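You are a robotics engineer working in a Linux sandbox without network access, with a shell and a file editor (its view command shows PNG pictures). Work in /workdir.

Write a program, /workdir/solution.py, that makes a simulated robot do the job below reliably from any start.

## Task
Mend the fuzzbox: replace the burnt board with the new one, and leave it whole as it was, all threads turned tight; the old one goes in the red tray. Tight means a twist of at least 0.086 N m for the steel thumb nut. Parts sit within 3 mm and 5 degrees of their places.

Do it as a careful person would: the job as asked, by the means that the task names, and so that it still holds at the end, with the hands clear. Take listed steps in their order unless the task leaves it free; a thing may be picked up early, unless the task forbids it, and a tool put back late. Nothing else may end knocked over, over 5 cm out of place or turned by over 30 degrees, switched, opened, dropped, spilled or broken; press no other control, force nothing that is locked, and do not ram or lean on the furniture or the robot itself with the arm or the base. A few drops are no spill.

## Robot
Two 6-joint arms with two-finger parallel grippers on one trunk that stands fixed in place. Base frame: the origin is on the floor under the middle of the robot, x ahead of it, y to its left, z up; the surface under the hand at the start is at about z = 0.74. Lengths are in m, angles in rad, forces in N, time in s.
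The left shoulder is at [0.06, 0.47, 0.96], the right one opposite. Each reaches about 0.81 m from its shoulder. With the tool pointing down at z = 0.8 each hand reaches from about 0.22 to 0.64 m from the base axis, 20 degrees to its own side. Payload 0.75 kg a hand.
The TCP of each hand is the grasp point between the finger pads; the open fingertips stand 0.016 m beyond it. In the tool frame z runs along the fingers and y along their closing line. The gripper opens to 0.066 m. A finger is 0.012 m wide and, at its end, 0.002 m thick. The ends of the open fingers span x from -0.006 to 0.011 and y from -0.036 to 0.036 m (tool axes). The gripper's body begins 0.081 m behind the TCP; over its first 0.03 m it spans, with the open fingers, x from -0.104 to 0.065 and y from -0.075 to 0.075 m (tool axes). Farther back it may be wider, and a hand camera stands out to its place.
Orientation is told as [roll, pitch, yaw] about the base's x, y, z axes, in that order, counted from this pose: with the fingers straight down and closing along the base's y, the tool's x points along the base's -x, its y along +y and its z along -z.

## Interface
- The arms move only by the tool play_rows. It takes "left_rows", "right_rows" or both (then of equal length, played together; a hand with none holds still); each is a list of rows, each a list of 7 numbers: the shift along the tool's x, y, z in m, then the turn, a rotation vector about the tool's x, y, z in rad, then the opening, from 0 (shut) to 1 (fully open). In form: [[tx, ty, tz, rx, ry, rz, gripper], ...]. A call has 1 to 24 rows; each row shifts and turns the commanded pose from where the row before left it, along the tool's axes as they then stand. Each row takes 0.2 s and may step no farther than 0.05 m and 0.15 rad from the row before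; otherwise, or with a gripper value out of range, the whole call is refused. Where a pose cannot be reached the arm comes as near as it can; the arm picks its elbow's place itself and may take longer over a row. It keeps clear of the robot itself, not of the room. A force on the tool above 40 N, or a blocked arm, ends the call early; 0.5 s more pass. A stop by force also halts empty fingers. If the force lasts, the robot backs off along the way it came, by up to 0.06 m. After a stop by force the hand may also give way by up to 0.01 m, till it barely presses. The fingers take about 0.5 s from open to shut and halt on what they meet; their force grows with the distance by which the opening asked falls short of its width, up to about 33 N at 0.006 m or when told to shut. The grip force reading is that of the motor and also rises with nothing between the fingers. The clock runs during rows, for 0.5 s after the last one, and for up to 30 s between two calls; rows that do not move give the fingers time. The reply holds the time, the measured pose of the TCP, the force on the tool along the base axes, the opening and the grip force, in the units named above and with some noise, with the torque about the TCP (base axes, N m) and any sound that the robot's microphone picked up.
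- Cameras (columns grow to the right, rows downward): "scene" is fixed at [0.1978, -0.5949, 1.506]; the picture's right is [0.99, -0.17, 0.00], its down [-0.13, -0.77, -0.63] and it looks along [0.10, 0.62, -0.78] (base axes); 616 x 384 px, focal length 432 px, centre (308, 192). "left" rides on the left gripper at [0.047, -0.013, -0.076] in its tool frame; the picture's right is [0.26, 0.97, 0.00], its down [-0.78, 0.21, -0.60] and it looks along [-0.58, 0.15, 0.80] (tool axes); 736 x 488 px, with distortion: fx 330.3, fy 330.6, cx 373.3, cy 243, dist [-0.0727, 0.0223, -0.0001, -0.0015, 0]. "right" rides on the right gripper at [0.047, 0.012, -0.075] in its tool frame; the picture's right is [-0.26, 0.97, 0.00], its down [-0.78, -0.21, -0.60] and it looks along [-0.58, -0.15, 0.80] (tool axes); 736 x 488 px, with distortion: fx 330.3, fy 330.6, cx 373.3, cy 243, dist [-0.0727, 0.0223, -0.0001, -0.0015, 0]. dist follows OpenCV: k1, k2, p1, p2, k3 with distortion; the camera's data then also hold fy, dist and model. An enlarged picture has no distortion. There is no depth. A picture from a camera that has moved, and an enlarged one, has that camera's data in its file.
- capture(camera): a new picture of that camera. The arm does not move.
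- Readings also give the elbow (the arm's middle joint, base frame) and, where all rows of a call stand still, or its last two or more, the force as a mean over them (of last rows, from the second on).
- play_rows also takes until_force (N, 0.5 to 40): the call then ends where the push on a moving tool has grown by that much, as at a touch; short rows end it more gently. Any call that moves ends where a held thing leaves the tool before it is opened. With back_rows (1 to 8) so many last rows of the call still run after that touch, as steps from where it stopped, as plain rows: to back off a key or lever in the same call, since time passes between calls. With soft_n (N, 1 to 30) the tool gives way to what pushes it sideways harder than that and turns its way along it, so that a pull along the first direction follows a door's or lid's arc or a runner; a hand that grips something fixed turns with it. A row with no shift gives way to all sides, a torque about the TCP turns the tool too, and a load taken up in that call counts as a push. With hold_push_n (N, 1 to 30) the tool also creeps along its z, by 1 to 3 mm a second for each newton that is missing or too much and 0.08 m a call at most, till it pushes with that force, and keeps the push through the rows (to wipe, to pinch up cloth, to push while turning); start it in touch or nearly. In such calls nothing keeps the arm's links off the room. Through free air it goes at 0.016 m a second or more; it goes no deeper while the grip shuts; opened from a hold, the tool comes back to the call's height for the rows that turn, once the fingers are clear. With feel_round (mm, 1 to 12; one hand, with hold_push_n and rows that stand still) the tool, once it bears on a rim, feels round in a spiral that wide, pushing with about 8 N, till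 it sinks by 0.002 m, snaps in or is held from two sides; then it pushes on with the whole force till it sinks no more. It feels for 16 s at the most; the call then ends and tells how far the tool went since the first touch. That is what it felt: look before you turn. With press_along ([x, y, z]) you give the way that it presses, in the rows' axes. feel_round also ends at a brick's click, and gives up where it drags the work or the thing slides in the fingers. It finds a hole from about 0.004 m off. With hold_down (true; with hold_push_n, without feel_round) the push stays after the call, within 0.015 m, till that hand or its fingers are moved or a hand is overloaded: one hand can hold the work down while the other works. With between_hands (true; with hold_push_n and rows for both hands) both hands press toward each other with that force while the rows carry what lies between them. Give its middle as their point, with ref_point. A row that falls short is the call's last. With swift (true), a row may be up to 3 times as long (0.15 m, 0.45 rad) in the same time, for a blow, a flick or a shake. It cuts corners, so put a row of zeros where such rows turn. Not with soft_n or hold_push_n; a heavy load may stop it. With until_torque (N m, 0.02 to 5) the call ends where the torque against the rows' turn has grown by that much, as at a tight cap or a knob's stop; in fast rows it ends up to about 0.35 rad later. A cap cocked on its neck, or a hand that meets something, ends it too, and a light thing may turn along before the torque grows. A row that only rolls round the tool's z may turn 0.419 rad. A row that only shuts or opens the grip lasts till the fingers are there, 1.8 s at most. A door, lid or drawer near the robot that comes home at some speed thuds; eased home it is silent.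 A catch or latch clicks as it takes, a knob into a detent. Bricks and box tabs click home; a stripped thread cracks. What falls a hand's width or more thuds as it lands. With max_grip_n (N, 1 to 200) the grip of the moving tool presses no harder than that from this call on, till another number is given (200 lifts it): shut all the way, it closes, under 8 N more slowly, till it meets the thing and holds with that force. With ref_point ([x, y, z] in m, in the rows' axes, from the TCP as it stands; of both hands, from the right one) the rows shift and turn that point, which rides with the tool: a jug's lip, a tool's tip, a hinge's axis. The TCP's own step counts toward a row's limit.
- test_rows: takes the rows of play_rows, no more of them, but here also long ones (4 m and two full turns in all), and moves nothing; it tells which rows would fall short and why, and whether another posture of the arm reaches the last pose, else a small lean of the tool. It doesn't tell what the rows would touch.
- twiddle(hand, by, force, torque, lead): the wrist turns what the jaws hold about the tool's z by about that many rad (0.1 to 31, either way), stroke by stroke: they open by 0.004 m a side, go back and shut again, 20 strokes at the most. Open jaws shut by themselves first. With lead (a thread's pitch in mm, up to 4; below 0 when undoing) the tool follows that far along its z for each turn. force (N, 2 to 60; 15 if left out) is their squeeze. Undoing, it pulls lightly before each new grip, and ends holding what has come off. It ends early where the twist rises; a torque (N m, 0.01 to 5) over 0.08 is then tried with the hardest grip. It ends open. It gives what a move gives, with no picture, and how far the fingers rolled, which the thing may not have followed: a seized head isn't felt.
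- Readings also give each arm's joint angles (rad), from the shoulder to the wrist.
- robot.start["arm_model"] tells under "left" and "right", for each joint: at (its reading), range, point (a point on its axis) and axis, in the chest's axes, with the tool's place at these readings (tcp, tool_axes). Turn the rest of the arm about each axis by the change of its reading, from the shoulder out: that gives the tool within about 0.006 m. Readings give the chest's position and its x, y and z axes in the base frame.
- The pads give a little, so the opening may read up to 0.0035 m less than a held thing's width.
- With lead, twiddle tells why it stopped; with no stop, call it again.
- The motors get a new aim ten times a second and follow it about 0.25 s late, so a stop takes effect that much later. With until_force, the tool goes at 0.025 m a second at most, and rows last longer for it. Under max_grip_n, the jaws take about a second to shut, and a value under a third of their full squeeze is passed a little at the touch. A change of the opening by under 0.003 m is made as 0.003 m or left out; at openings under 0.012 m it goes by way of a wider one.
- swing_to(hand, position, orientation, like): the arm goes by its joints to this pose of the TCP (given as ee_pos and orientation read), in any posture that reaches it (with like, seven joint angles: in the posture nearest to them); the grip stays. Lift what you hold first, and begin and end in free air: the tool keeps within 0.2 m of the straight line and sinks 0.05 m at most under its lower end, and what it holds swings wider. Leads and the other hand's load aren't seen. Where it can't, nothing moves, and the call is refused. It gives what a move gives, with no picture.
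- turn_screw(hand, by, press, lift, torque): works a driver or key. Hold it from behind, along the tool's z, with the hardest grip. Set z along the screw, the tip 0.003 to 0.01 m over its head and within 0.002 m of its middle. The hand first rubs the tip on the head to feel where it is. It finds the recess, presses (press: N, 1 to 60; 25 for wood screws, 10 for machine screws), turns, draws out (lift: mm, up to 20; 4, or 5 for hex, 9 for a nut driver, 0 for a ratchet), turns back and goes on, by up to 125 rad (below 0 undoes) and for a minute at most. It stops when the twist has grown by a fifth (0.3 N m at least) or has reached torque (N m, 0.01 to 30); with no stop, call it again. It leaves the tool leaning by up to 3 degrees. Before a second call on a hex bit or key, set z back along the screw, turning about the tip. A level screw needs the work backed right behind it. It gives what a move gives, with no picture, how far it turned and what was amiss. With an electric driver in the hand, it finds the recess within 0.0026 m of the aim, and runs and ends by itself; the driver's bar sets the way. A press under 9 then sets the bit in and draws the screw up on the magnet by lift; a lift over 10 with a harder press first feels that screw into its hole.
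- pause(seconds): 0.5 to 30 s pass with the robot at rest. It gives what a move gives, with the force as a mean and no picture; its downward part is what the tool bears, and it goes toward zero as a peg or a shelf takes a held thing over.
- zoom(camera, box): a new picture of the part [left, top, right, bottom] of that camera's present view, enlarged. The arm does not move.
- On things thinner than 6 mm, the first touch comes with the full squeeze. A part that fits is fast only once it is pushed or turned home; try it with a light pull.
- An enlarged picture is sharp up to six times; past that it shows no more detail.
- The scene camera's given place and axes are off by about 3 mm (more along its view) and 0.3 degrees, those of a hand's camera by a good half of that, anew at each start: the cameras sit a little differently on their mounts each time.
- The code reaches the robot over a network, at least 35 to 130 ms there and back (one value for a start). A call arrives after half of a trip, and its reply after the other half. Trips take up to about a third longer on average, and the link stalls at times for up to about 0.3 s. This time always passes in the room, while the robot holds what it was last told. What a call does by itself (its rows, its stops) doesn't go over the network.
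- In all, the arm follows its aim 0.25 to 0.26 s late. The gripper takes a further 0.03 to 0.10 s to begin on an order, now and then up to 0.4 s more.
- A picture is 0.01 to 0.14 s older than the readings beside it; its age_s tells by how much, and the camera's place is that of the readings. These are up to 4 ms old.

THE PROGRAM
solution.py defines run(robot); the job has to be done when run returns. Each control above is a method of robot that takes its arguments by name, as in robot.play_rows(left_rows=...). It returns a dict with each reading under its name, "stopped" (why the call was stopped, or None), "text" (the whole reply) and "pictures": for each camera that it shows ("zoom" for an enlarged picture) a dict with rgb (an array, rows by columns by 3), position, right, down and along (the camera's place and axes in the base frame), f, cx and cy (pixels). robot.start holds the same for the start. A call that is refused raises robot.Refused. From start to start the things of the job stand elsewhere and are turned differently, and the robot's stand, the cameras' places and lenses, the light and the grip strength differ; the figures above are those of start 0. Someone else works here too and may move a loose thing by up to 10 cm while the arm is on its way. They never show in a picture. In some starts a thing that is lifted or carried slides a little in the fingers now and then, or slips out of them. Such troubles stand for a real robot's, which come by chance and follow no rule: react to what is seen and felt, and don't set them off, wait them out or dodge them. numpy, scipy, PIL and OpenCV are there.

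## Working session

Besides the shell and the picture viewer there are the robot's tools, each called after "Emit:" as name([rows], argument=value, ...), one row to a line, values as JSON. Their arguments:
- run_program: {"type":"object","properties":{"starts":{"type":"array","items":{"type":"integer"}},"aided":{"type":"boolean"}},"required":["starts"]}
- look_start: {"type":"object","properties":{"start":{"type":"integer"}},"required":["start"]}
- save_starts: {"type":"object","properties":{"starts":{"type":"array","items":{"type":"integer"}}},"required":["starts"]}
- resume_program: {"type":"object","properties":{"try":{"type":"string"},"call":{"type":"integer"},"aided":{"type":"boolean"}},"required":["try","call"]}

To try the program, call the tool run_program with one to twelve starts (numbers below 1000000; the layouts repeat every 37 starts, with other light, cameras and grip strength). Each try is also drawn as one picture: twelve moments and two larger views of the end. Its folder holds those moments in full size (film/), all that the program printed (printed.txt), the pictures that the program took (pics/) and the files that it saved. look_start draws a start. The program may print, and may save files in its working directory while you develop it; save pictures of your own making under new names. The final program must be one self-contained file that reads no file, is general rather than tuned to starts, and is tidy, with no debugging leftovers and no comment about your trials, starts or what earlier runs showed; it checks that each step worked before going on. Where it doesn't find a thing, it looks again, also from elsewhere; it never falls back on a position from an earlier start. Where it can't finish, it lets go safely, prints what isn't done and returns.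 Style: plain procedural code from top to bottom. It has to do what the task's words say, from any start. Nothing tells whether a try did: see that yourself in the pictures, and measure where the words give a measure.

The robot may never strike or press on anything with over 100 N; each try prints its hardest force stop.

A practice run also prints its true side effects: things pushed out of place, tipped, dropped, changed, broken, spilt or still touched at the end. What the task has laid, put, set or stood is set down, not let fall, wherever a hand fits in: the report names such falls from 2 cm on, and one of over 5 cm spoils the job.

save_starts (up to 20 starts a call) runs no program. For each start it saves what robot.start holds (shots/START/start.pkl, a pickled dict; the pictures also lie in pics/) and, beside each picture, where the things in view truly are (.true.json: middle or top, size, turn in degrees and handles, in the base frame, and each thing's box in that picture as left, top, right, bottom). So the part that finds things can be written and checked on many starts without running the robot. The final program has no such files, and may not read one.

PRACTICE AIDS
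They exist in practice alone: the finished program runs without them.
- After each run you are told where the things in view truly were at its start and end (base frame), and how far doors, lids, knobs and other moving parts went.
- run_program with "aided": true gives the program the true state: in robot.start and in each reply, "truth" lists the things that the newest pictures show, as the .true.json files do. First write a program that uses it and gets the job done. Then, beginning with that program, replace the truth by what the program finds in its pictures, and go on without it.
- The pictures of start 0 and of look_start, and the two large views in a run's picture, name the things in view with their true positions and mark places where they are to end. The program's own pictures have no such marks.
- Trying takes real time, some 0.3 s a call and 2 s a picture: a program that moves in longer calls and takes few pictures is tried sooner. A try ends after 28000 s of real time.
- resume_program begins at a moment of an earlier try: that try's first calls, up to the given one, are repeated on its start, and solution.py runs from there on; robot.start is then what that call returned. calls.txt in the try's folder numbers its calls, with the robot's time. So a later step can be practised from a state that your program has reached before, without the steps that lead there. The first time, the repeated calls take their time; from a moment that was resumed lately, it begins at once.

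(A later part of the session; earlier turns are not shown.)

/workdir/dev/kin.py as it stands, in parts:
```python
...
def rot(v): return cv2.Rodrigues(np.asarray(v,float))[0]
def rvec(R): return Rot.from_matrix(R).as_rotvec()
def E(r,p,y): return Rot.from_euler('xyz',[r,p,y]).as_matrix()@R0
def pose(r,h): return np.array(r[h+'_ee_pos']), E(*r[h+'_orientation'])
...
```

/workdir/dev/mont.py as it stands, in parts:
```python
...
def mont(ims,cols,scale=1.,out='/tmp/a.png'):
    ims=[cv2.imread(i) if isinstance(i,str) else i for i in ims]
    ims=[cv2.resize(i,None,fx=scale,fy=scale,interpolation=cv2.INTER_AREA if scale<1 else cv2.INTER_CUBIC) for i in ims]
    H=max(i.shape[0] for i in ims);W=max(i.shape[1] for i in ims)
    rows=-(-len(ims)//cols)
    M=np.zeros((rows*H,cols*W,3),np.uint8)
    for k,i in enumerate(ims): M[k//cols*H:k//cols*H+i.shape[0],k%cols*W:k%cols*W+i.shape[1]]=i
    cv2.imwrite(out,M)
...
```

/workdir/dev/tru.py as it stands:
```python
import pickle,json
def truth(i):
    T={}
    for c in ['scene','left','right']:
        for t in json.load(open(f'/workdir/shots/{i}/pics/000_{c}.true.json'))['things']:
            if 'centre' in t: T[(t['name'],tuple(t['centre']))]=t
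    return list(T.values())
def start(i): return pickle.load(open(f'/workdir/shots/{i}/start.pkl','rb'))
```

```bash
cd /workdir/dev; cat > vis0.py <<'E'
import numpy as np, cv2
def camR(c): return np.array([c['right'],c['down'],c['along']],float).T
def project(c,P):
    X=(np.asarray(P,float)-c['position'])@camR(c)
    z=np.maximum(X[...,2],1e-3);x=X[...,0]/z;y=X[...,1]/z
    r=x*x+y*y; bad=(X[...,2]<1e-3)|(r>2.6)
    if 'dist' in c:
        k1,k2,p1,p2,k3=c['dist'];g=1+r*(k1+r*(k2+r*k3))
        x,y=x*g+2*p1*x*y+p2*(r+2*x*x),y*g+p1*(r+2*y*y)+2*p2*x*y
    uv=np.stack([c['cx']+c['f']*x,c['cy']+c.get('fy',c['f'])*y],-1)
    uv[bad]=-1e4
    return uv
def ortho(c,z,x0,x1,y0,y1,s):
    X,Y=np.meshgrid(np.arange(x1,x0,-s),np.arange(y1,y0,-s),indexing='ij')
    uv=project(c,np.stack([X,Y,X*0+z],-1)).astype(np.float32)
    return cv2.remap(c['rgb'],uv[...,0],uv[...,1],cv2.INTER_LINEAR)
E
python3 -c "
from tru import *;from vis0 import *;from mont import mont
mont([ortho(start(i)['pictures']['scene'],.74,.05,.8,-.7,.8,.004)[:,:,::-1] for i in range(37)],5)
L={'nut':[],'knob':[]}
for i in range(37):
    T=truth(i);c=[t for t in T if t['name']=='fuzzbox case'][0];a=np.radians(c['yaw']);R=np.array([[np.cos(a),-np.sin(a)],[np.sin(a),np.cos(a)]]);o=np.array(c['centre'][:2])
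    for t in T:
        k=t['name'].split()[-1]
        if k in L: v=R.T@(np.array(t['centre'][:2])-o);L[k].append([abs(v[0]),v[1]])
    d=lambda v:'%.0f/%.0f'%tuple(1e3*np.linalg.norm(o+R@v-[.06,y]) for y in(.47,-.47))
    print(i,'nut',d([-.057,-.015]),d([.057,-.015]),'knob',d([-.024,.038]),d([.024,.038]),'sw',d([0,-.025]),'board',d([0,-.012]))
for k in L: print(k,np.mean(L[k],0),np.std(L[k],0))
"
```

```text
0 nut 463/573 577/509 knob 497/596 545/571 sw 520/530 board 519/541
1 nut 561/533 646/425 knob 622/520 656/476 sw 596/476 board 604/480
2 nut 577/638 647/534 knob 640/630 667/588 sw 603/581 board 613/587
3 nut 460/670 534/560 knob 522/653 551/608 sw 488/612 board 497/615
4 nut 404/686 511/604 knob 456/698 499/665 sw 454/637 board 458/646
5 nut 573/593 668/504 knob 632/600 670/565 sw 614/541 board 622/549
6 nut 597/612 703/555 knob 648/640 692/617 sw 646/573 board 651/584
7 nut 543/681 582/567 knob 603/655 618/607 sw 550/623 board 563/624
8 nut 502/663 586/564 knob 563/660 597/620 sw 536/608 board 545/614
9 nut 476/578 587/495 knob 523/589 569/556 sw 529/528 board 532/537
10 nut 520/615 606/513 knob 581/609 615/568 sw 555/559 board 564/565
11 nut 455/613 568/542 knob 499/632 546/604 sw 510/568 board 512/578
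12 nut 478/748 544/644 knob 540/741 566/698 sw 501/692 board 511/697
13 nut 495/570 609/518 knob 529/600 577/580 sw 552/533 board 552/544
14 nut 445/673 512/560 knob 507/650 533/603 sw 468/615 board 479/617
15 nut 547/677 625/580 knob 609/676 640/637 sw 577/622 board 587/629
16 nut 500/671 574/565 knob 562/661 591/618 sw 527/614 board 537/619
17 nut 555/549 648/448 knob 615/545 652/505 sw 595/494 board 603/500
18 nut 521/564 592/450 knob 583/537 611/490 sw 547/507 board 557/507
19 nut 561/551 668/475 knob 612/567 656/537 sw 611/503 board 615/513
20 nut 498/602 610/538 knob 543/625 589/600 sw 552/560 board 555/570
21 nut 512/633 602/536 knob 572/632 608/593 sw 550/578 board 558/585
22 nut 423/711 520/621 knob 482/717 520/681 sw 466/659 board 473/667
23 nut 496/577 602/488 knob 549/584 592/548 sw 545/525 board 550/533
24 nut 520/644 621/564 knob 576/658 617/626 sw 565/596 board 571/605
25 nut 429/706 526/617 knob 487/713 526/677 sw 472/655 board 478/663
26 nut 537/739 588/631 knob 599/726 618/682 sw 551/682 board 563/686
27 nut 581/583 655/476 knob 644/571 673/528 sw 609/526 board 619/530
28 nut 541/655 633/568 knob 601/663 638/629 sw 580/604 board 588/612
29 nut 469/642 563/543 knob 528/639 566/600 sw 509/587 board 517/593
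30 nut 556/603 632/497 knob 618/592 648/549 sw 585/546 board 595/550
31 nut 493/683 553/572 knob 555/664 579/618 sw 513/625 board 524/628
32 nut 441/596 554/547 knob 469/627 517/608 sw 499/560 board 497/572
33 nut 484/742 542/633 knob 546/728 568/683 sw 502/684 board 513/688
34 nut 474/766 558/679 knob 535/774 568/739 sw 508/715 board 516/723
35 nut 453/609 558/515 knob 506/612 548/574 sw 501/556 board 506/563
36 nut 499/755 556/649 knob 561/745 583/701 sw 517/698 board 528/703
nut [ 0.0569733  -0.01401596] [0.00040739 0.00046194]
knob [0.02399597 0.0380047 ] [0.0004141  0.00040579]
```

View /tmp/a.png

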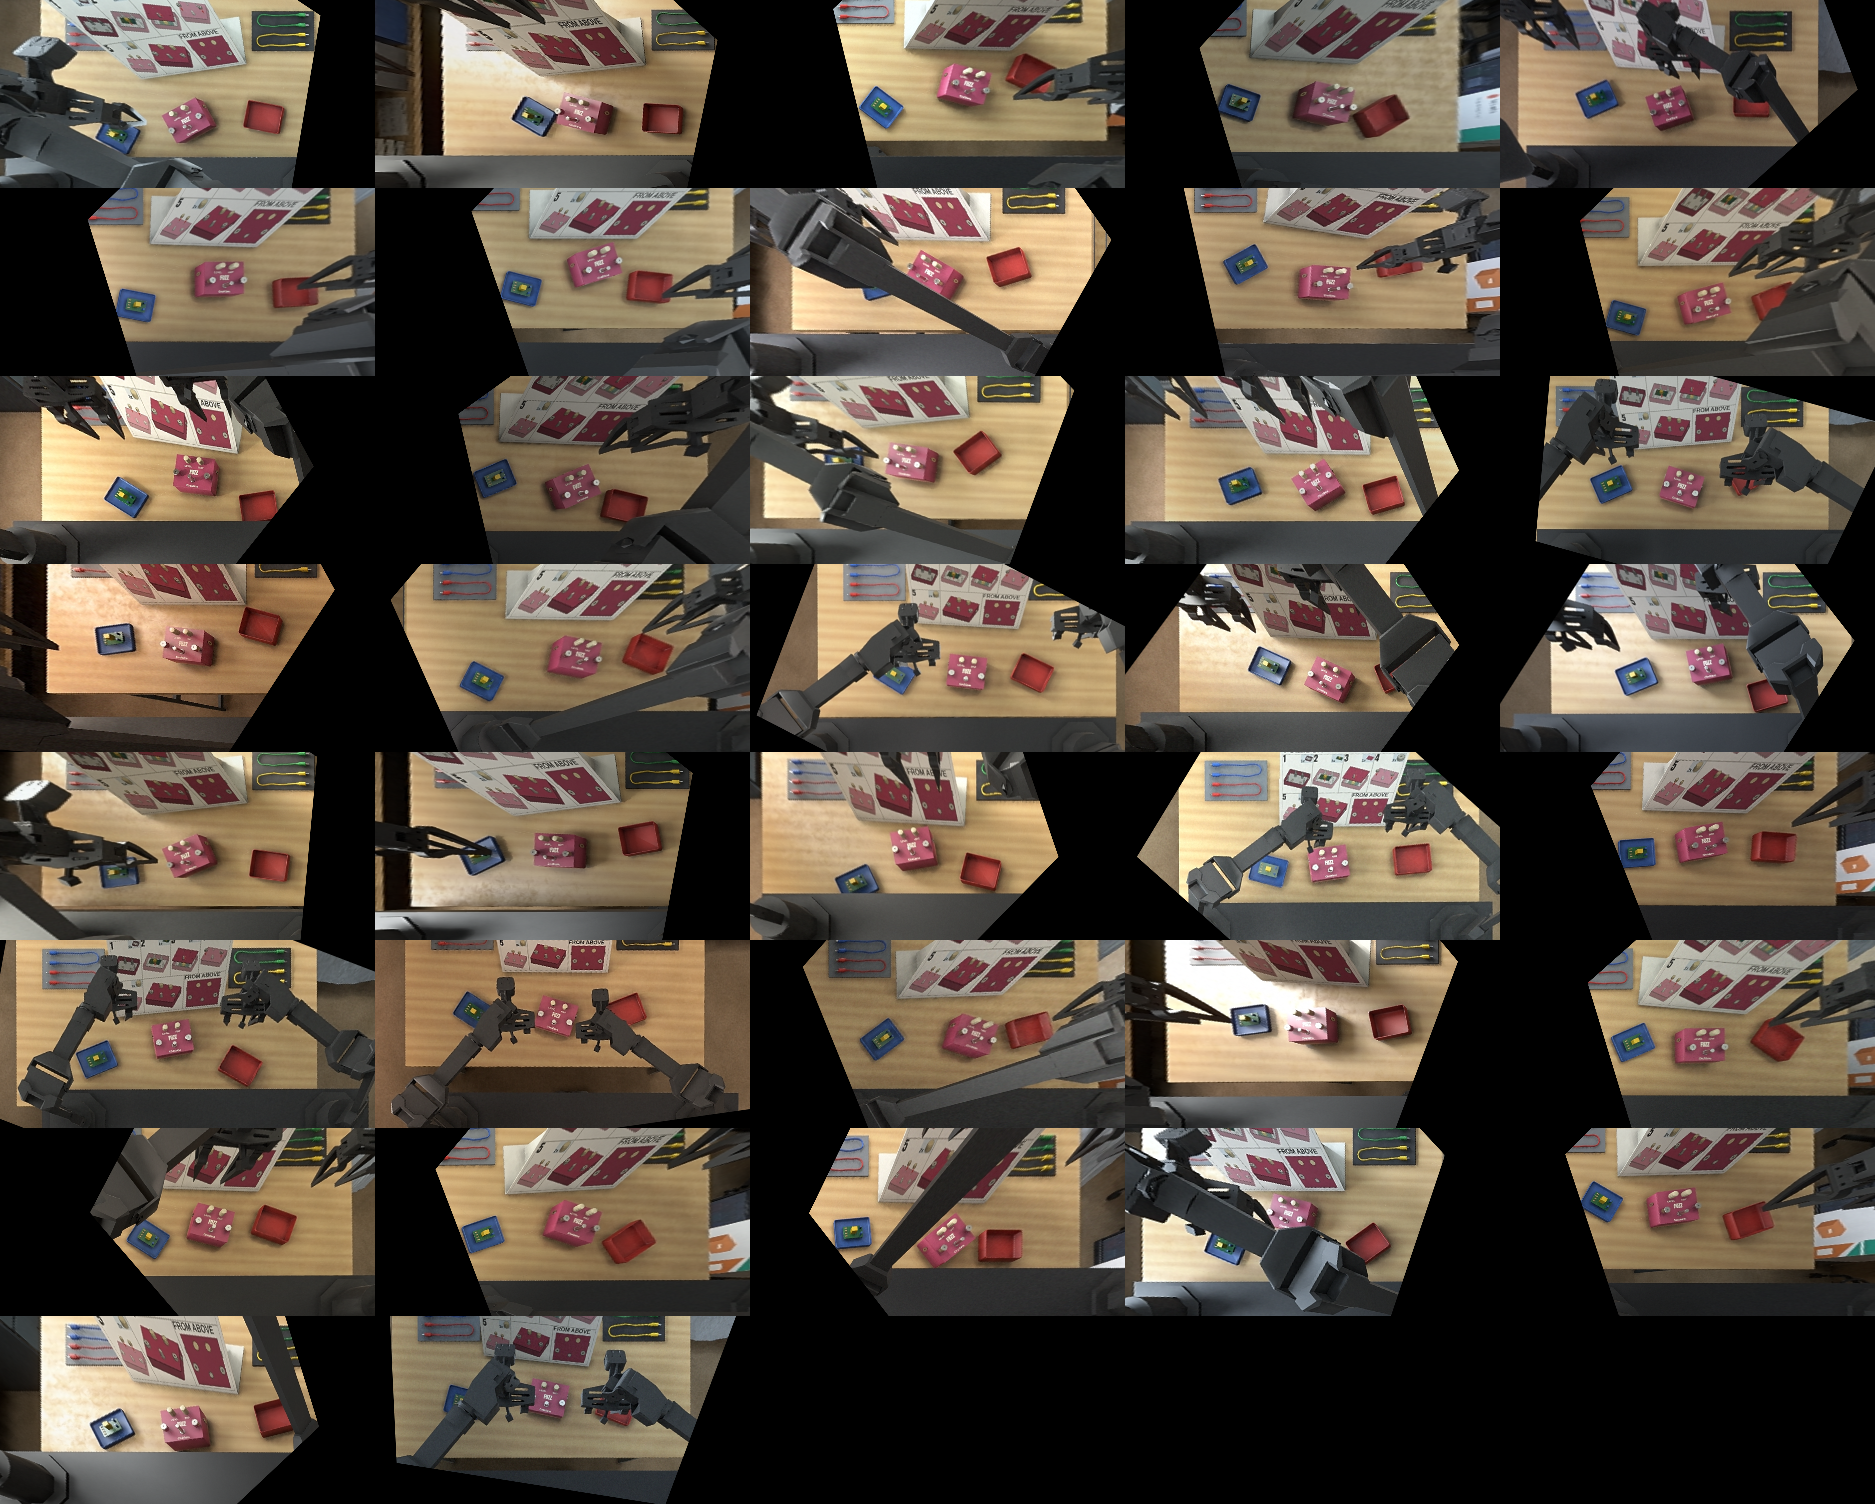

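```bash
cd /workdir; cat > solution.py <<'E'
import sys; sys.path.insert(0,'/workdir/dev')
from kin import *
def run(robot):
    s=robot.start;log=[]
    cmd={h:pose(s,h) for h in('left','right')}
    def go(h,p,R,g=1.):
        p0,Ra=cmd[h];p=np.array(p,float);rv=rvec(Ra.T@R)
        n=int(max(1,np.ceil(np.linalg.norm(p-p0)/.03),np.ceil(np.linalg.norm(rv)/.14)))
        rows=[[*map(float,(Ra@rot(rv*i/n)).T@(p-p0)/n),*map(float,rv/n),g] for i in range(n)]+[[0]*6+[g]]
        cmd[h]=(p,R)
        return robot.play_rows(**{h+'_rows':rows})
    def cap(h,r,tag):
        c=robot.capture(camera=h)['pictures'][h]; r=dict(r); r.pop('pictures',None); log.append((tag,h,r,c))
    b=[t for t in s['truth'] if t['name']=='fuzzbox case'][0];o=np.array(b['centre']);o[2]=.783
    for h,sg in(('left',1),('right',-1)): r=go(h,[.28,sg*.40,1.0],E(0,.5,0)); cap(h,r,'home')
    log.append(('scene','scene',r,robot.capture(camera='scene')['pictures']['scene']))
    rng=np.random.default_rng(0)
    for h,sg in(('left',1),('right',-1)):
        for g in(1.,.5,.3,0.):
            r=go(h,[.3,sg*.48,.86],E(0,.3,0),g); r=go(h,[.3,sg*.48,.86],E(0,.3,0),g); cap(h,r,'finger')
        go(h,[.3,sg*.3,.92],E(0,0,0))
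        for yaw,pit,rol,d in [(0,0,0,.06),(0,0,0,.15),(0,.5,0,.1),(-.8,0,0,.07),(-.8,-.3,0,.12),(-1.6,0,0,.07),(-2.4,0,0,.07),(-1.6,0,-.4,.1),(0,0,-.5,.1),(0,.3,-.9,.15),(.8,0,0,.07),(1.6,0,0,.07),(1.6,.5,0,.1),(0,0,0,.06)]:
            R=E(sg*rol,pit,sg*yaw); al=R@np.array([-.52,.15*sg,.84]); p=o-al*d; p[2]=max(p[2],.85)
            r=go(h,p,R); cap(h,r,'box'); print(h,yaw,pit,rol,r['stopped'],((pose(r,h)[0]-p)*1e3).round(1))
        go(h,[.28,sg*.40,1.0],E(0,0,0))
    pickle.dump((s,log),open('log.pkl','wb'))
E
```

```text
(no output)
```

Emit:
run_program(starts=[0,9,23,35], aided=true)

```text
start 0: the program ran to its end; ended at 100 s after 89 calls; force stops 0; side effects: none; picture: runs/007_start0/film.png
truly, at the start (base frame, m): fuzzbox case middle [0.316, 0.018, 0.769], turned -61.0 degrees; fuzzbox cover middle [0.316, 0.018, 0.793], turned -61.0 degrees; new board middle [0.265, 0.317, 0.756], turned -118.0 degrees; steel thumb nut middle [0.276, 0.061, 0.789], turned -61.0 degrees; steel thumb nut middle [0.331, -0.039, 0.789], turned -61.0 degrees; cream pedal knob middle [0.338, 0.057, 0.793], turned -61.0 degrees; cream pedal knob middle [0.361, 0.015, 0.793], turned -61.0 degrees; red tray top [0.332, -0.265, 0.744], turned -101.0 degrees; fuzzbox leaflet middle [0.611, 0.033, 0.873], turned -82.0 degrees; blue spares tray middle [0.265, 0.317, 0.746], turned -118.0 degrees; red tray middle [0.332, -0.265, 0.752], turned -101.0 degrees
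truly, at the end (base frame, m): fuzzbox case middle [0.316, 0.018, 0.769], turned -61.0 degrees; fuzzbox cover middle [0.316, 0.018, 0.793], turned -61.0 degrees; new board middle [0.265, 0.317, 0.756], turned -118.0 degrees; steel thumb nut middle [0.276, 0.061, 0.789], turned -61.0 degrees; steel thumb nut middle [0.331, -0.039, 0.789], turned -61.0 degrees; cream pedal knob middle [0.338, 0.057, 0.793], turned -61.0 degrees; cream pedal knob middle [0.361, 0.015, 0.793], turned -61.0 degrees; red tray top [0.332, -0.265, 0.744], turned -101.0 degrees; blue spares tray middle [0.265, 0.317, 0.746], turned -118.0 degrees; red tray middle [0.332, -0.265, 0.752], turned -101.0 degrees; red plug middle [0.621, 0.486, 0.751], turned 0.0 degrees; red patch lead middle [0.642, 0.38, 0.748]; yellow plug middle [0.621, -0.416, 0.751], turned 0.0 degrees
left 0 0 0 None [1.6 1.5 0.4]
left 0 0 0 None [ -0.1   2.3 -11.8]
left 0 0.5 0 None [ 2.7 -0.4  0.6]
left -0.8 0 0 None [ 2.7  1.6 -6.8]
left -0.8 -0.3 0 None [ 2.3  0.9 -3.4]
left -1.6 0 0 None [-2.3 -0.2  2.2]
left -2.4 0 0 None [-2.2 -0.4  1.9]
left -1.6 0 -0.4 None [-0.7 -0.6  1.4]
left 0 0 -0.5 None [ 1.3  0.5 -4.2]
left 0 0.3 -0.9 None [ 0.7 -0.8 -2.1]
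left 0.8 0 0 None [2.  2.8 1. ]
left 1.6 0 0 None [-1.8  0.3  1.2]
left 1.6 0.5 0 None [-1.2 -0.6 -7.8]
left 0 0 0 None [1.8 2.1 1.9]
right 0 0 0 None [ 0.4 -1.8  1.1]
right 0 0 0 None [ -0.1  -2.8 -14.5]
right 0 0.5 0 None [-13.5   2.    6.2]
right -0.8 0 0 None [-11.6   0.6  -5.3]
right -0.8 -0.3 0 None [-12.3   1.3  -7.1]
right -1.6 0 0 None [-15.   -0.7   5.6]
right -2.4 0 0 None [-14.9   0.4   9.5]
right -1.6 0 -0.4 None [-15.8   0.6   9.2]
right 0 0 -0.5 None [-12.5   1.1  -4.2]
right 0 0.3 -0.9 None [-17.8   2.2  -1.4]
right 0.8 0 0 None [-10.2  -1.1   4.6]
right 1.6 0 0 None [-14.3   1.6   8.5]
right 1.6 0.5 0 None [-18.2   2.7  -1.2]
right 0 0 0 None [-12.5  -1.7   3.9]

start 9: the program ran to its end; ended at 100 s after 89 calls; force stops 0; side effects: none; picture: runs/007_start9/film.png
truly, at the start (base frame, m): fuzzbox case middle [0.326, 0.006, 0.769], turned -75.0 degrees; fuzzbox cover middle [0.326, 0.006, 0.793], turned -75.0 degrees; new board middle [0.278, 0.297, 0.756], turned -106.0 degrees; steel thumb nut middle [0.298, 0.057, 0.789], turned -75.0 degrees; steel thumb nut middle [0.327, -0.053, 0.789], turned -75.0 degrees; cream pedal knob middle [0.357, 0.039, 0.793], turned -75.0 degrees; cream pedal knob middle [0.369, -0.008, 0.793], turned -75.0 degrees; red tray top [0.34, -0.292, 0.744], turned -68.0 degrees; red tray middle [0.34, -0.292, 0.752], turned -68.0 degrees; blue spares tray middle [0.278, 0.297, 0.746], turned -106.0 degrees; fuzzbox leaflet middle [0.584, 0.034, 0.873], turned -90.0 degrees; yellow patch lead middle [0.641, -0.31, 0.748]; yellow plug middle [0.621, -0.416, 0.751], turned 0.0 degrees; black cable mat middle [0.68, -0.335, 0.742], turned -90.0 degrees; yellow plug middle [0.661, -0.416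, 0.751], turned 0.0 degrees; green patch lead middle [0.719, -0.31, 0.748]
truly, at the end (base frame, m): fuzzbox case middle [0.326, 0.006, 0.769], turned -75.0 degrees; fuzzbox cover middle [0.326, 0.006, 0.793], turned -75.0 degrees; new board middle [0.278, 0.297, 0.756], turned -106.0 degrees; steel thumb nut middle [0.298, 0.057, 0.789], turned -75.0 degrees; steel thumb nut middle [0.327, -0.053, 0.789], turned -75.0 degrees; cream pedal knob middle [0.357, 0.039, 0.793], turned -75.0 degrees; cream pedal knob middle [0.369, -0.008, 0.793], turned -75.0 degrees; red tray top [0.34, -0.292, 0.744], turned -68.0 degrees; blue spares tray middle [0.278, 0.297, 0.746], turned -106.0 degrees; red tray middle [0.34, -0.292, 0.752], turned -68.0 degrees; red plug middle [0.621, 0.486, 0.751], turned 0.0 degrees; yellow plug middle [0.621, -0.416, 0.751], turned 0.0 degrees; red patch lead middle [0.642, 0.38, 0.748]
left 0 0 0 None [1.8 2.3 1.1]
left 0 0 0 None [  1.5   3.4 -13.2]
left 0 0.5 0 None [1.5 0.6 1.5]
left -0.8 0 0 None [ 2.3  2.  -8. ]
left -0.8 -0.3 0 None [ 2.5  1.6 -5.2]
left -1.6 0 0 None [-2.6  0.5  1.5]
left -2.4 0 0 None [-2.9 -0.2  1.5]
left -1.6 0 -0.4 None [-1.1 -0.5  1.1]
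left 0 0 -0.5 None [ 2.2  0.9 -5.4]
left 0 0.3 -0.9 None [ 0.3 -1.3 -3. ]
left 0.8 0 0 None [2.7 2.5 0.8]
left 1.6 0 0 None [-2.1 -0.6  0.2]
left 1.6 0.5 0 None [-0.6 -0.2 -9.1]
left 0 0 0 None [1.4 3.  0.8]
right 0 0 0 None [ 1.9 -2.3 -0.5]
right 0 0 0 None [  2.1  -4.3 -15.3]
right 0 0.5 0 None [-6.5  0.5  4.7]
right -0.8 0 0 None [-3.8 -2.5 -8.3]
right -0.8 -0.3 0 None [-4.4 -2.  -6.9]
right -1.6 0 0 None [-8.8 -2.4  3.4]
right -2.4 0 0 None [-8.9 -0.6  5.6]
right -1.6 0 -0.4 None [-9.5  0.   5.2]
right 0 0 -0.5 None [-3.8 -2.1 -6.8]
right 0 0.3 -0.9 None [-9.8  0.7 -3.8]
right 0.8 0 0 None [-3.9 -3.8  1.3]
right 1.6 0 0 None [-8.  -0.9  3.3]
right 1.6 0.5 0 None [-10.2   0.2  -5.3]
right 0 0 0 None [-4.6 -3.9  0.3]

start 23: the program ran to its end; ended at 102 s after 89 calls; force stops 0; side effects: none; picture: runs/007_start23/film.png
truly, at the start (base frame, m): fuzzbox case middle [0.341, -0.008, 0.769], turned -82.0 degrees; fuzzbox cover middle [0.341, -0.008, 0.793], turned -82.0 degrees; new board middle [0.323, 0.227, 0.756], turned -105.0 degrees; steel thumb nut middle [0.319, 0.047, 0.789], turned -82.0 degrees; steel thumb nut middle [0.335, -0.066, 0.789], turned -82.0 degrees; cream pedal knob middle [0.375, 0.021, 0.793], turned -82.0 degrees; cream pedal knob middle [0.382, -0.026, 0.793], turned -82.0 degrees; red tray top [0.36, -0.341, 0.744], turned -84.0 degrees; blue spares tray middle [0.323, 0.227, 0.746], turned -105.0 degrees; red tray middle [0.36, -0.341, 0.752], turned -84.0 degrees; fuzzbox leaflet middle [0.592, -0.027, 0.873], turned -90.0 degrees; yellow patch lead middle [0.641, -0.36, 0.748]
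truly, at the end (base frame, m): fuzzbox case middle [0.341, -0.008, 0.769], turned -82.0 degrees; fuzzbox cover middle [0.341, -0.008, 0.793], turned -82.0 degrees; new board middle [0.323, 0.227, 0.756], turned -105.0 degrees; steel thumb nut middle [0.319, 0.047, 0.789], turned -82.0 degrees; steel thumb nut middle [0.335, -0.066, 0.789], turned -82.0 degrees; cream pedal knob middle [0.375, 0.021, 0.793], turned -82.0 degrees; cream pedal knob middle [0.382, -0.026, 0.793], turned -82.0 degrees; red tray top [0.36, -0.341, 0.744], turned -84.0 degrees; red tray middle [0.36, -0.341, 0.752], turned -84.0 degrees; blue spares tray middle [0.323, 0.227, 0.746], turned -105.0 degrees; yellow plug middle [0.621, -0.466, 0.751], turned 0.0 degrees; red plug middle [0.621, 0.436, 0.751], turned 0.0 degrees; yellow patch lead middle [0.641, -0.36, 0.748]
left 0 0 0 None [1.3 2.8 0.4]
left 0 0 0 None [  0.5   3.9 -15.3]
left 0 0.5 0 None [-16.6  -2.3  10.9]
left -0.8 0 0 None [-12.    1.5  -6.5]
left -0.8 -0.3 0 None [-12.    0.1  -9.5]
left -1.6 0 0 None [-15.9  -0.1   7.1]
left -2.4 0 0 None [-15.9   0.3  10.9]
left -1.6 0 -0.4 None [-17.   -0.   10.7]
left 0 0 -0.5 None [-12.    1.5  -5.9]
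left 0 0.3 -0.9 None [-19.3  -2.4  -3.4]
left 0.8 0 0 None [-11.2   3.    5.5]
left 1.6 0 0 None [-15.5  -0.1   9.4]
left 1.6 0.5 0 None [-18.6   0.4  -0.9]
left 0 0 0 None [-11.9   2.5   4.5]
right 0 0 0 None [ 0.7 -1.8 -0.8]
right 0 0 0 None [  0.4  -4.2 -14.4]
right 0 0.5 0 None [-5.4 -0.8  3.1]
right -0.8 0 0 None [-2.6 -1.3 -7.6]
right -0.8 -0.3 0 None [-2.4 -0.2 -5.9]
right -1.6 0 0 None [-8.2 -0.6  3.4]
right -2.4 0 0 None [-5.9 -0.2  3.6]
right -1.6 0 -0.4 None [-6.   0.7  4.2]
right 0 0 -0.5 None [-3.4 -1.2 -6.7]
right 0 0.3 -0.9 None [-6.2  1.1 -2.4]
right 0.8 0 0 None [-3.5 -2.2  2.5]
right 1.6 0 0 None [-7.6  1.4  2.3]
right 1.6 0.5 0 None [-6.1 -1.3 -6. ]
right 0 0 0 None [-3.  -2.  -0.2]

start 35: the program ran to its end; ended at 99 s after 89 calls; force stops 0; side effects: none; picture: runs/007_start35/film.png
truly, at the start (base frame, m): fuzzbox case middle [0.326, 0.034, 0.769], turned -82.0 degrees; fuzzbox cover middle [0.326, 0.034, 0.793], turned -82.0 degrees; new board middle [0.343, 0.34, 0.756], turned -63.0 degrees; steel thumb nut middle [0.304, 0.088, 0.789], turned -82.0 degrees; steel thumb nut middle [0.32, -0.024, 0.789], turned -82.0 degrees; cream pedal knob middle [0.36, 0.063, 0.793], turned -82.0 degrees; cream pedal knob middle [0.367, 0.016, 0.793], turned -82.0 degrees; red tray top [0.383, -0.304, 0.744], turned -75.0 degrees; red tray middle [0.383, -0.304, 0.752], turned -75.0 degrees; fuzzbox leaflet middle [0.607, 0.043, 0.873], turned -97.0 degrees; blue spares tray middle [0.343, 0.34, 0.746], turned -63.0 degrees
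truly, at the end (base frame, m): fuzzbox case middle [0.326, 0.034, 0.769], turned -82.0 degrees; fuzzbox cover middle [0.326, 0.034, 0.793], turned -82.0 degrees; new board middle [0.343, 0.34, 0.756], turned -63.0 degrees; steel thumb nut middle [0.304, 0.088, 0.789], turned -82.0 degrees; steel thumb nut middle [0.32, -0.024, 0.789], turned -82.0 degrees; cream pedal knob middle [0.36, 0.063, 0.793], turned -82.0 degrees; cream pedal knob middle [0.367, 0.016, 0.793], turned -82.0 degrees; red tray top [0.383, -0.304, 0.744], turned -75.0 degrees; blue spares tray middle [0.343, 0.34, 0.746], turned -63.0 degrees; red tray middle [0.383, -0.304, 0.752], turned -75.0 degrees; red plug middle [0.621, 0.486, 0.751], turned 0.0 degrees; red patch lead middle [0.642, 0.38, 0.748]
left 0 0 0 None [0.4 1.7 0.5]
left 0 0 0 None [  0.5   3.3 -12. ]
left 0 0.5 0 None [1.3 0.7 0.4]
left -0.8 0 0 None [ 0.8  0.9 -7. ]
left -0.8 -0.3 0 None [ 2.7  0.5 -3.2]
left -1.6 0 0 None [-1.   1.5 -1.3]
left -2.4 0 0 None [-2.7 -0.2  1.1]
left -1.6 0 -0.4 None [ 0.2 -0.3  0.5]
left 0 0 -0.5 None [ 2.1 -0.  -4.2]
left 0 0.3 -0.9 None [ 0.6 -1.2 -3. ]
left 0.8 0 0 None [3.1 2.3 0.8]
left 1.6 0 0 None [-0.1  0.9  0.4]
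left 1.6 0.5 0 None [-1.3 -1.3 -7.9]
left 0 0 0 None [1.7 1.8 0.6]
right 0 0 0 None [ 1.4 -0.5  1.8]
right 0 0 0 None [  0.7  -1.8 -15.7]
right 0 0.5 0 None [-31.9   3.8  17.4]
right -0.8 0 0 None [-25.2   1.7   0.2]
right -0.8 -0.3 0 None [-25.1   1.3  -6.7]
right -1.6 0 0 None [-29.3   1.8  15.7]
right -2.4 0 0 None [-30.5   1.6  22.4]
right -1.6 0 -0.4 None [-33.2   2.5  21.9]
right 0 0 -0.5 None [-26.2   1.8  -2.9]
right 0 0.3 -0.9 None [-38.1   5.1   0.6]
right 0.8 0 0 None [-24.6   1.   12.2]
right 1.6 0 0 None [-30.3   3.5  20.6]
right 1.6 0.5 0 None [-37.2   3.8  11.3]
right 0 0 0 None [-25.5  -0.7   9. ]
```

```bash
cd /workdir/dev; python3 -c "
import pickle,cv2;from mont import mont
s,log=pickle.load(open('../runs/007_start0/log.pkl','rb'))
F=[l for l in log if l[0]=='finger']
print([l[2][l[1]+'_gripper_width'] for l in F])
mont([l[3]['rgb'][:,:,::-1] for l in log[:2]+F[:4]],3,.85)
"
```

```text
[0.066, 0.0331, 0.0199, 0.0, 0.066, 0.0331, 0.0199, 0.0]
```

View /tmp/a.png

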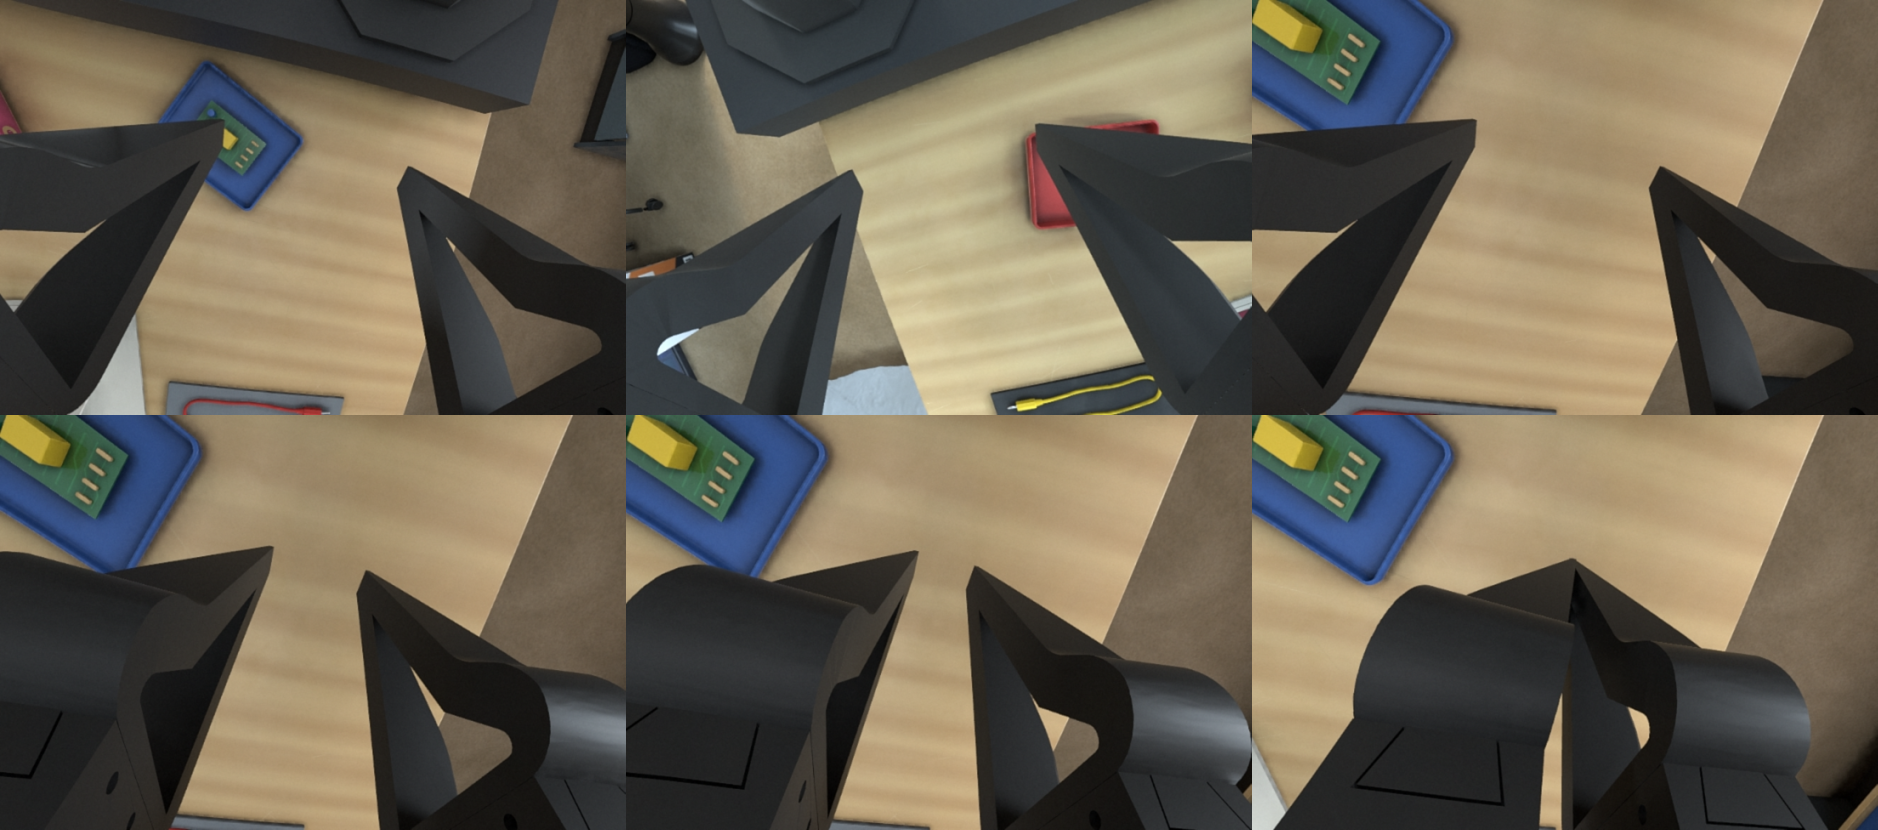

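```bash
cd /workdir/dev; cat > fing.py <<'E'
import pickle,glob
from kin import *;from vis0 import *
np.set_printoptions(precision=2,suppress=True,linewidth=200)
def unproj(c,uv):
    K=np.array([[c['f'],0,c['cx']],[0,c.get('fy',c['f']),c['cy']],[0,0,1]])
    n=cv2.undistortPoints(np.array(uv,float).reshape(-1,1,2),K,np.array(c.get('dist',np.zeros(5)),float)).reshape(-1,2)
    return np.c_[n,np.ones(len(n))]@camR(c).T
if __name__=='__main__':
  from scipy.optimize import least_squares
  from scipy.ndimage import map_coordinates,gaussian_filter
  for f in sorted(glob.glob('../runs/007*/log.pkl')):
    s,log=pickle.load(open(f,'rb'))
    for h in('left','right'):
        V=[]
        for tag,hh,r,c in log:
            if tag!='finger' or hh!=h or r[h+'_gripper_width']<.01: continue
            p,R=pose(r,h);c=dict(c);c['position']=R.T@(c['position']-p)
            for k in('right','down','along'):c[k]=R.T@c[k]
            c['g']=gaussian_filter(c['rgb'].astype(float).sum(2),.7);V.append((c,r[h+'_gripper_width']))
        for k in('position','right','down','along'):
            m=np.mean([c[k] for c,w in V],0)
            for c,w in V:c[k]=m
        if 'start0' in f: print(h,c['position']*1e3,camR(c).T.round(4).tolist())
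        def pts(x,w,sg):
            o=x[:3]*1e-3;y=sg*(w/2+x[3]*1e-3)
            A=np.array([x[4]*1e-3,y,.016]);B=np.array([-x[4]*1e-3,y,.016]);A2=A+[0,sg*x[5]*1e-3,0]
            t=np.linspace(.2,.8,8)[:,None];u=np.linspace(.003,.035,16)[:,None]
            d1=np.array([x[6],0,-1]);d2=np.array([x[7],sg*x[8],-1])
            return np.vstack([A+(B-A)*t,B+u*d1,A2+u*.7*d2])-o,np.vstack([np.tile([1,0,0],(8,1)),np.tile(d1,(16,1)),np.tile(d2,(16,1))])
        x=np.array([0,0,0,0,4.,1,-.15,.25,.4])
        for rng in(20,14,10,6,4,3,2):
            D=[]
            for c,w in V:
                for sg in(1,-1):
                    P,T=pts(x,w,sg);uv=project(c,P);t=project(c,P+T*1e-4)-uv;n=t[:,::-1]*[1,-1];n/=np.linalg.norm(n,axis=1)[:,None]
                    k=np.arange(-rng,rng+.1,.1);S=uv[:,None]+n[:,None]*k[None,:,None]
                    g=abs(map_coordinates(c['g'],(S+n[:,None]*.7).T[::-1],order=1)-map_coordinates(c['g'],(S-n[:,None]*.7).T[::-1],order=1)).T
                    D.append((c,w,sg,uv+n*k[g.argmax(1)][:,None],n))
            o=least_squares(lambda x:np.concatenate([((project(c,pts(x,w,sg)[0])-u)*n).sum(1) for c,w,sg,u,n in D]),x,loss='cauchy',f_scale=rng/5);x=o.x
        print(f[-16:-8],h,x,np.median(abs(o.fun)))
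E
python3 fing.py
```

```text
left [ 46.63 -12.65 -75.34] [[0.2556, 0.9668, 0.0002], [-0.7755, 0.2051, -0.5972], [-0.5774, 0.1526, 0.8021]]
7_start0 left [-2.3   1.33 -0.89  0.49  5.17  0.99 -0.13  0.21  0.43] 0.2684233804961311
right [ 47.28  12.4  -75.1 ] [[-0.2562, 0.9666, -0.0003], [-0.7756, -0.2058, -0.5967], [-0.5768, -0.1526, 0.8025]]
7_start0 right [-2.19 -0.41 -0.04  0.39  5.18  0.97 -0.13  0.21  0.43] 0.21846042719269598
_start23 left [-1.87  1.52 -0.48  0.02  4.99  1.74 -0.12  0.21  0.4 ] 0.25112509054722
_start23 right [-2.96 -0.49 -0.88 -0.14  4.8   2.25 -0.14  0.2   0.45] 0.25000001458003585
_start35 left [-3.06 -1.91 -2.98  0.19  4.84  2.46 -0.16  0.2   0.43] 0.2709150720432858
_start35 right [-2.94 -0.4  -1.94  0.04  5.07  1.98 -0.09  0.2   0.43] 0.16279857921828322
7_start9 left [-3.57 -1.58 -0.94  0.05  5.14  1.82 -0.09  0.21  0.42] 0.18030657172140263
7_start9 right [-3.58  0.62  0.04  0.07  5.18  1.84 -0.1   0.2   0.43] 0.2742363355693837
```

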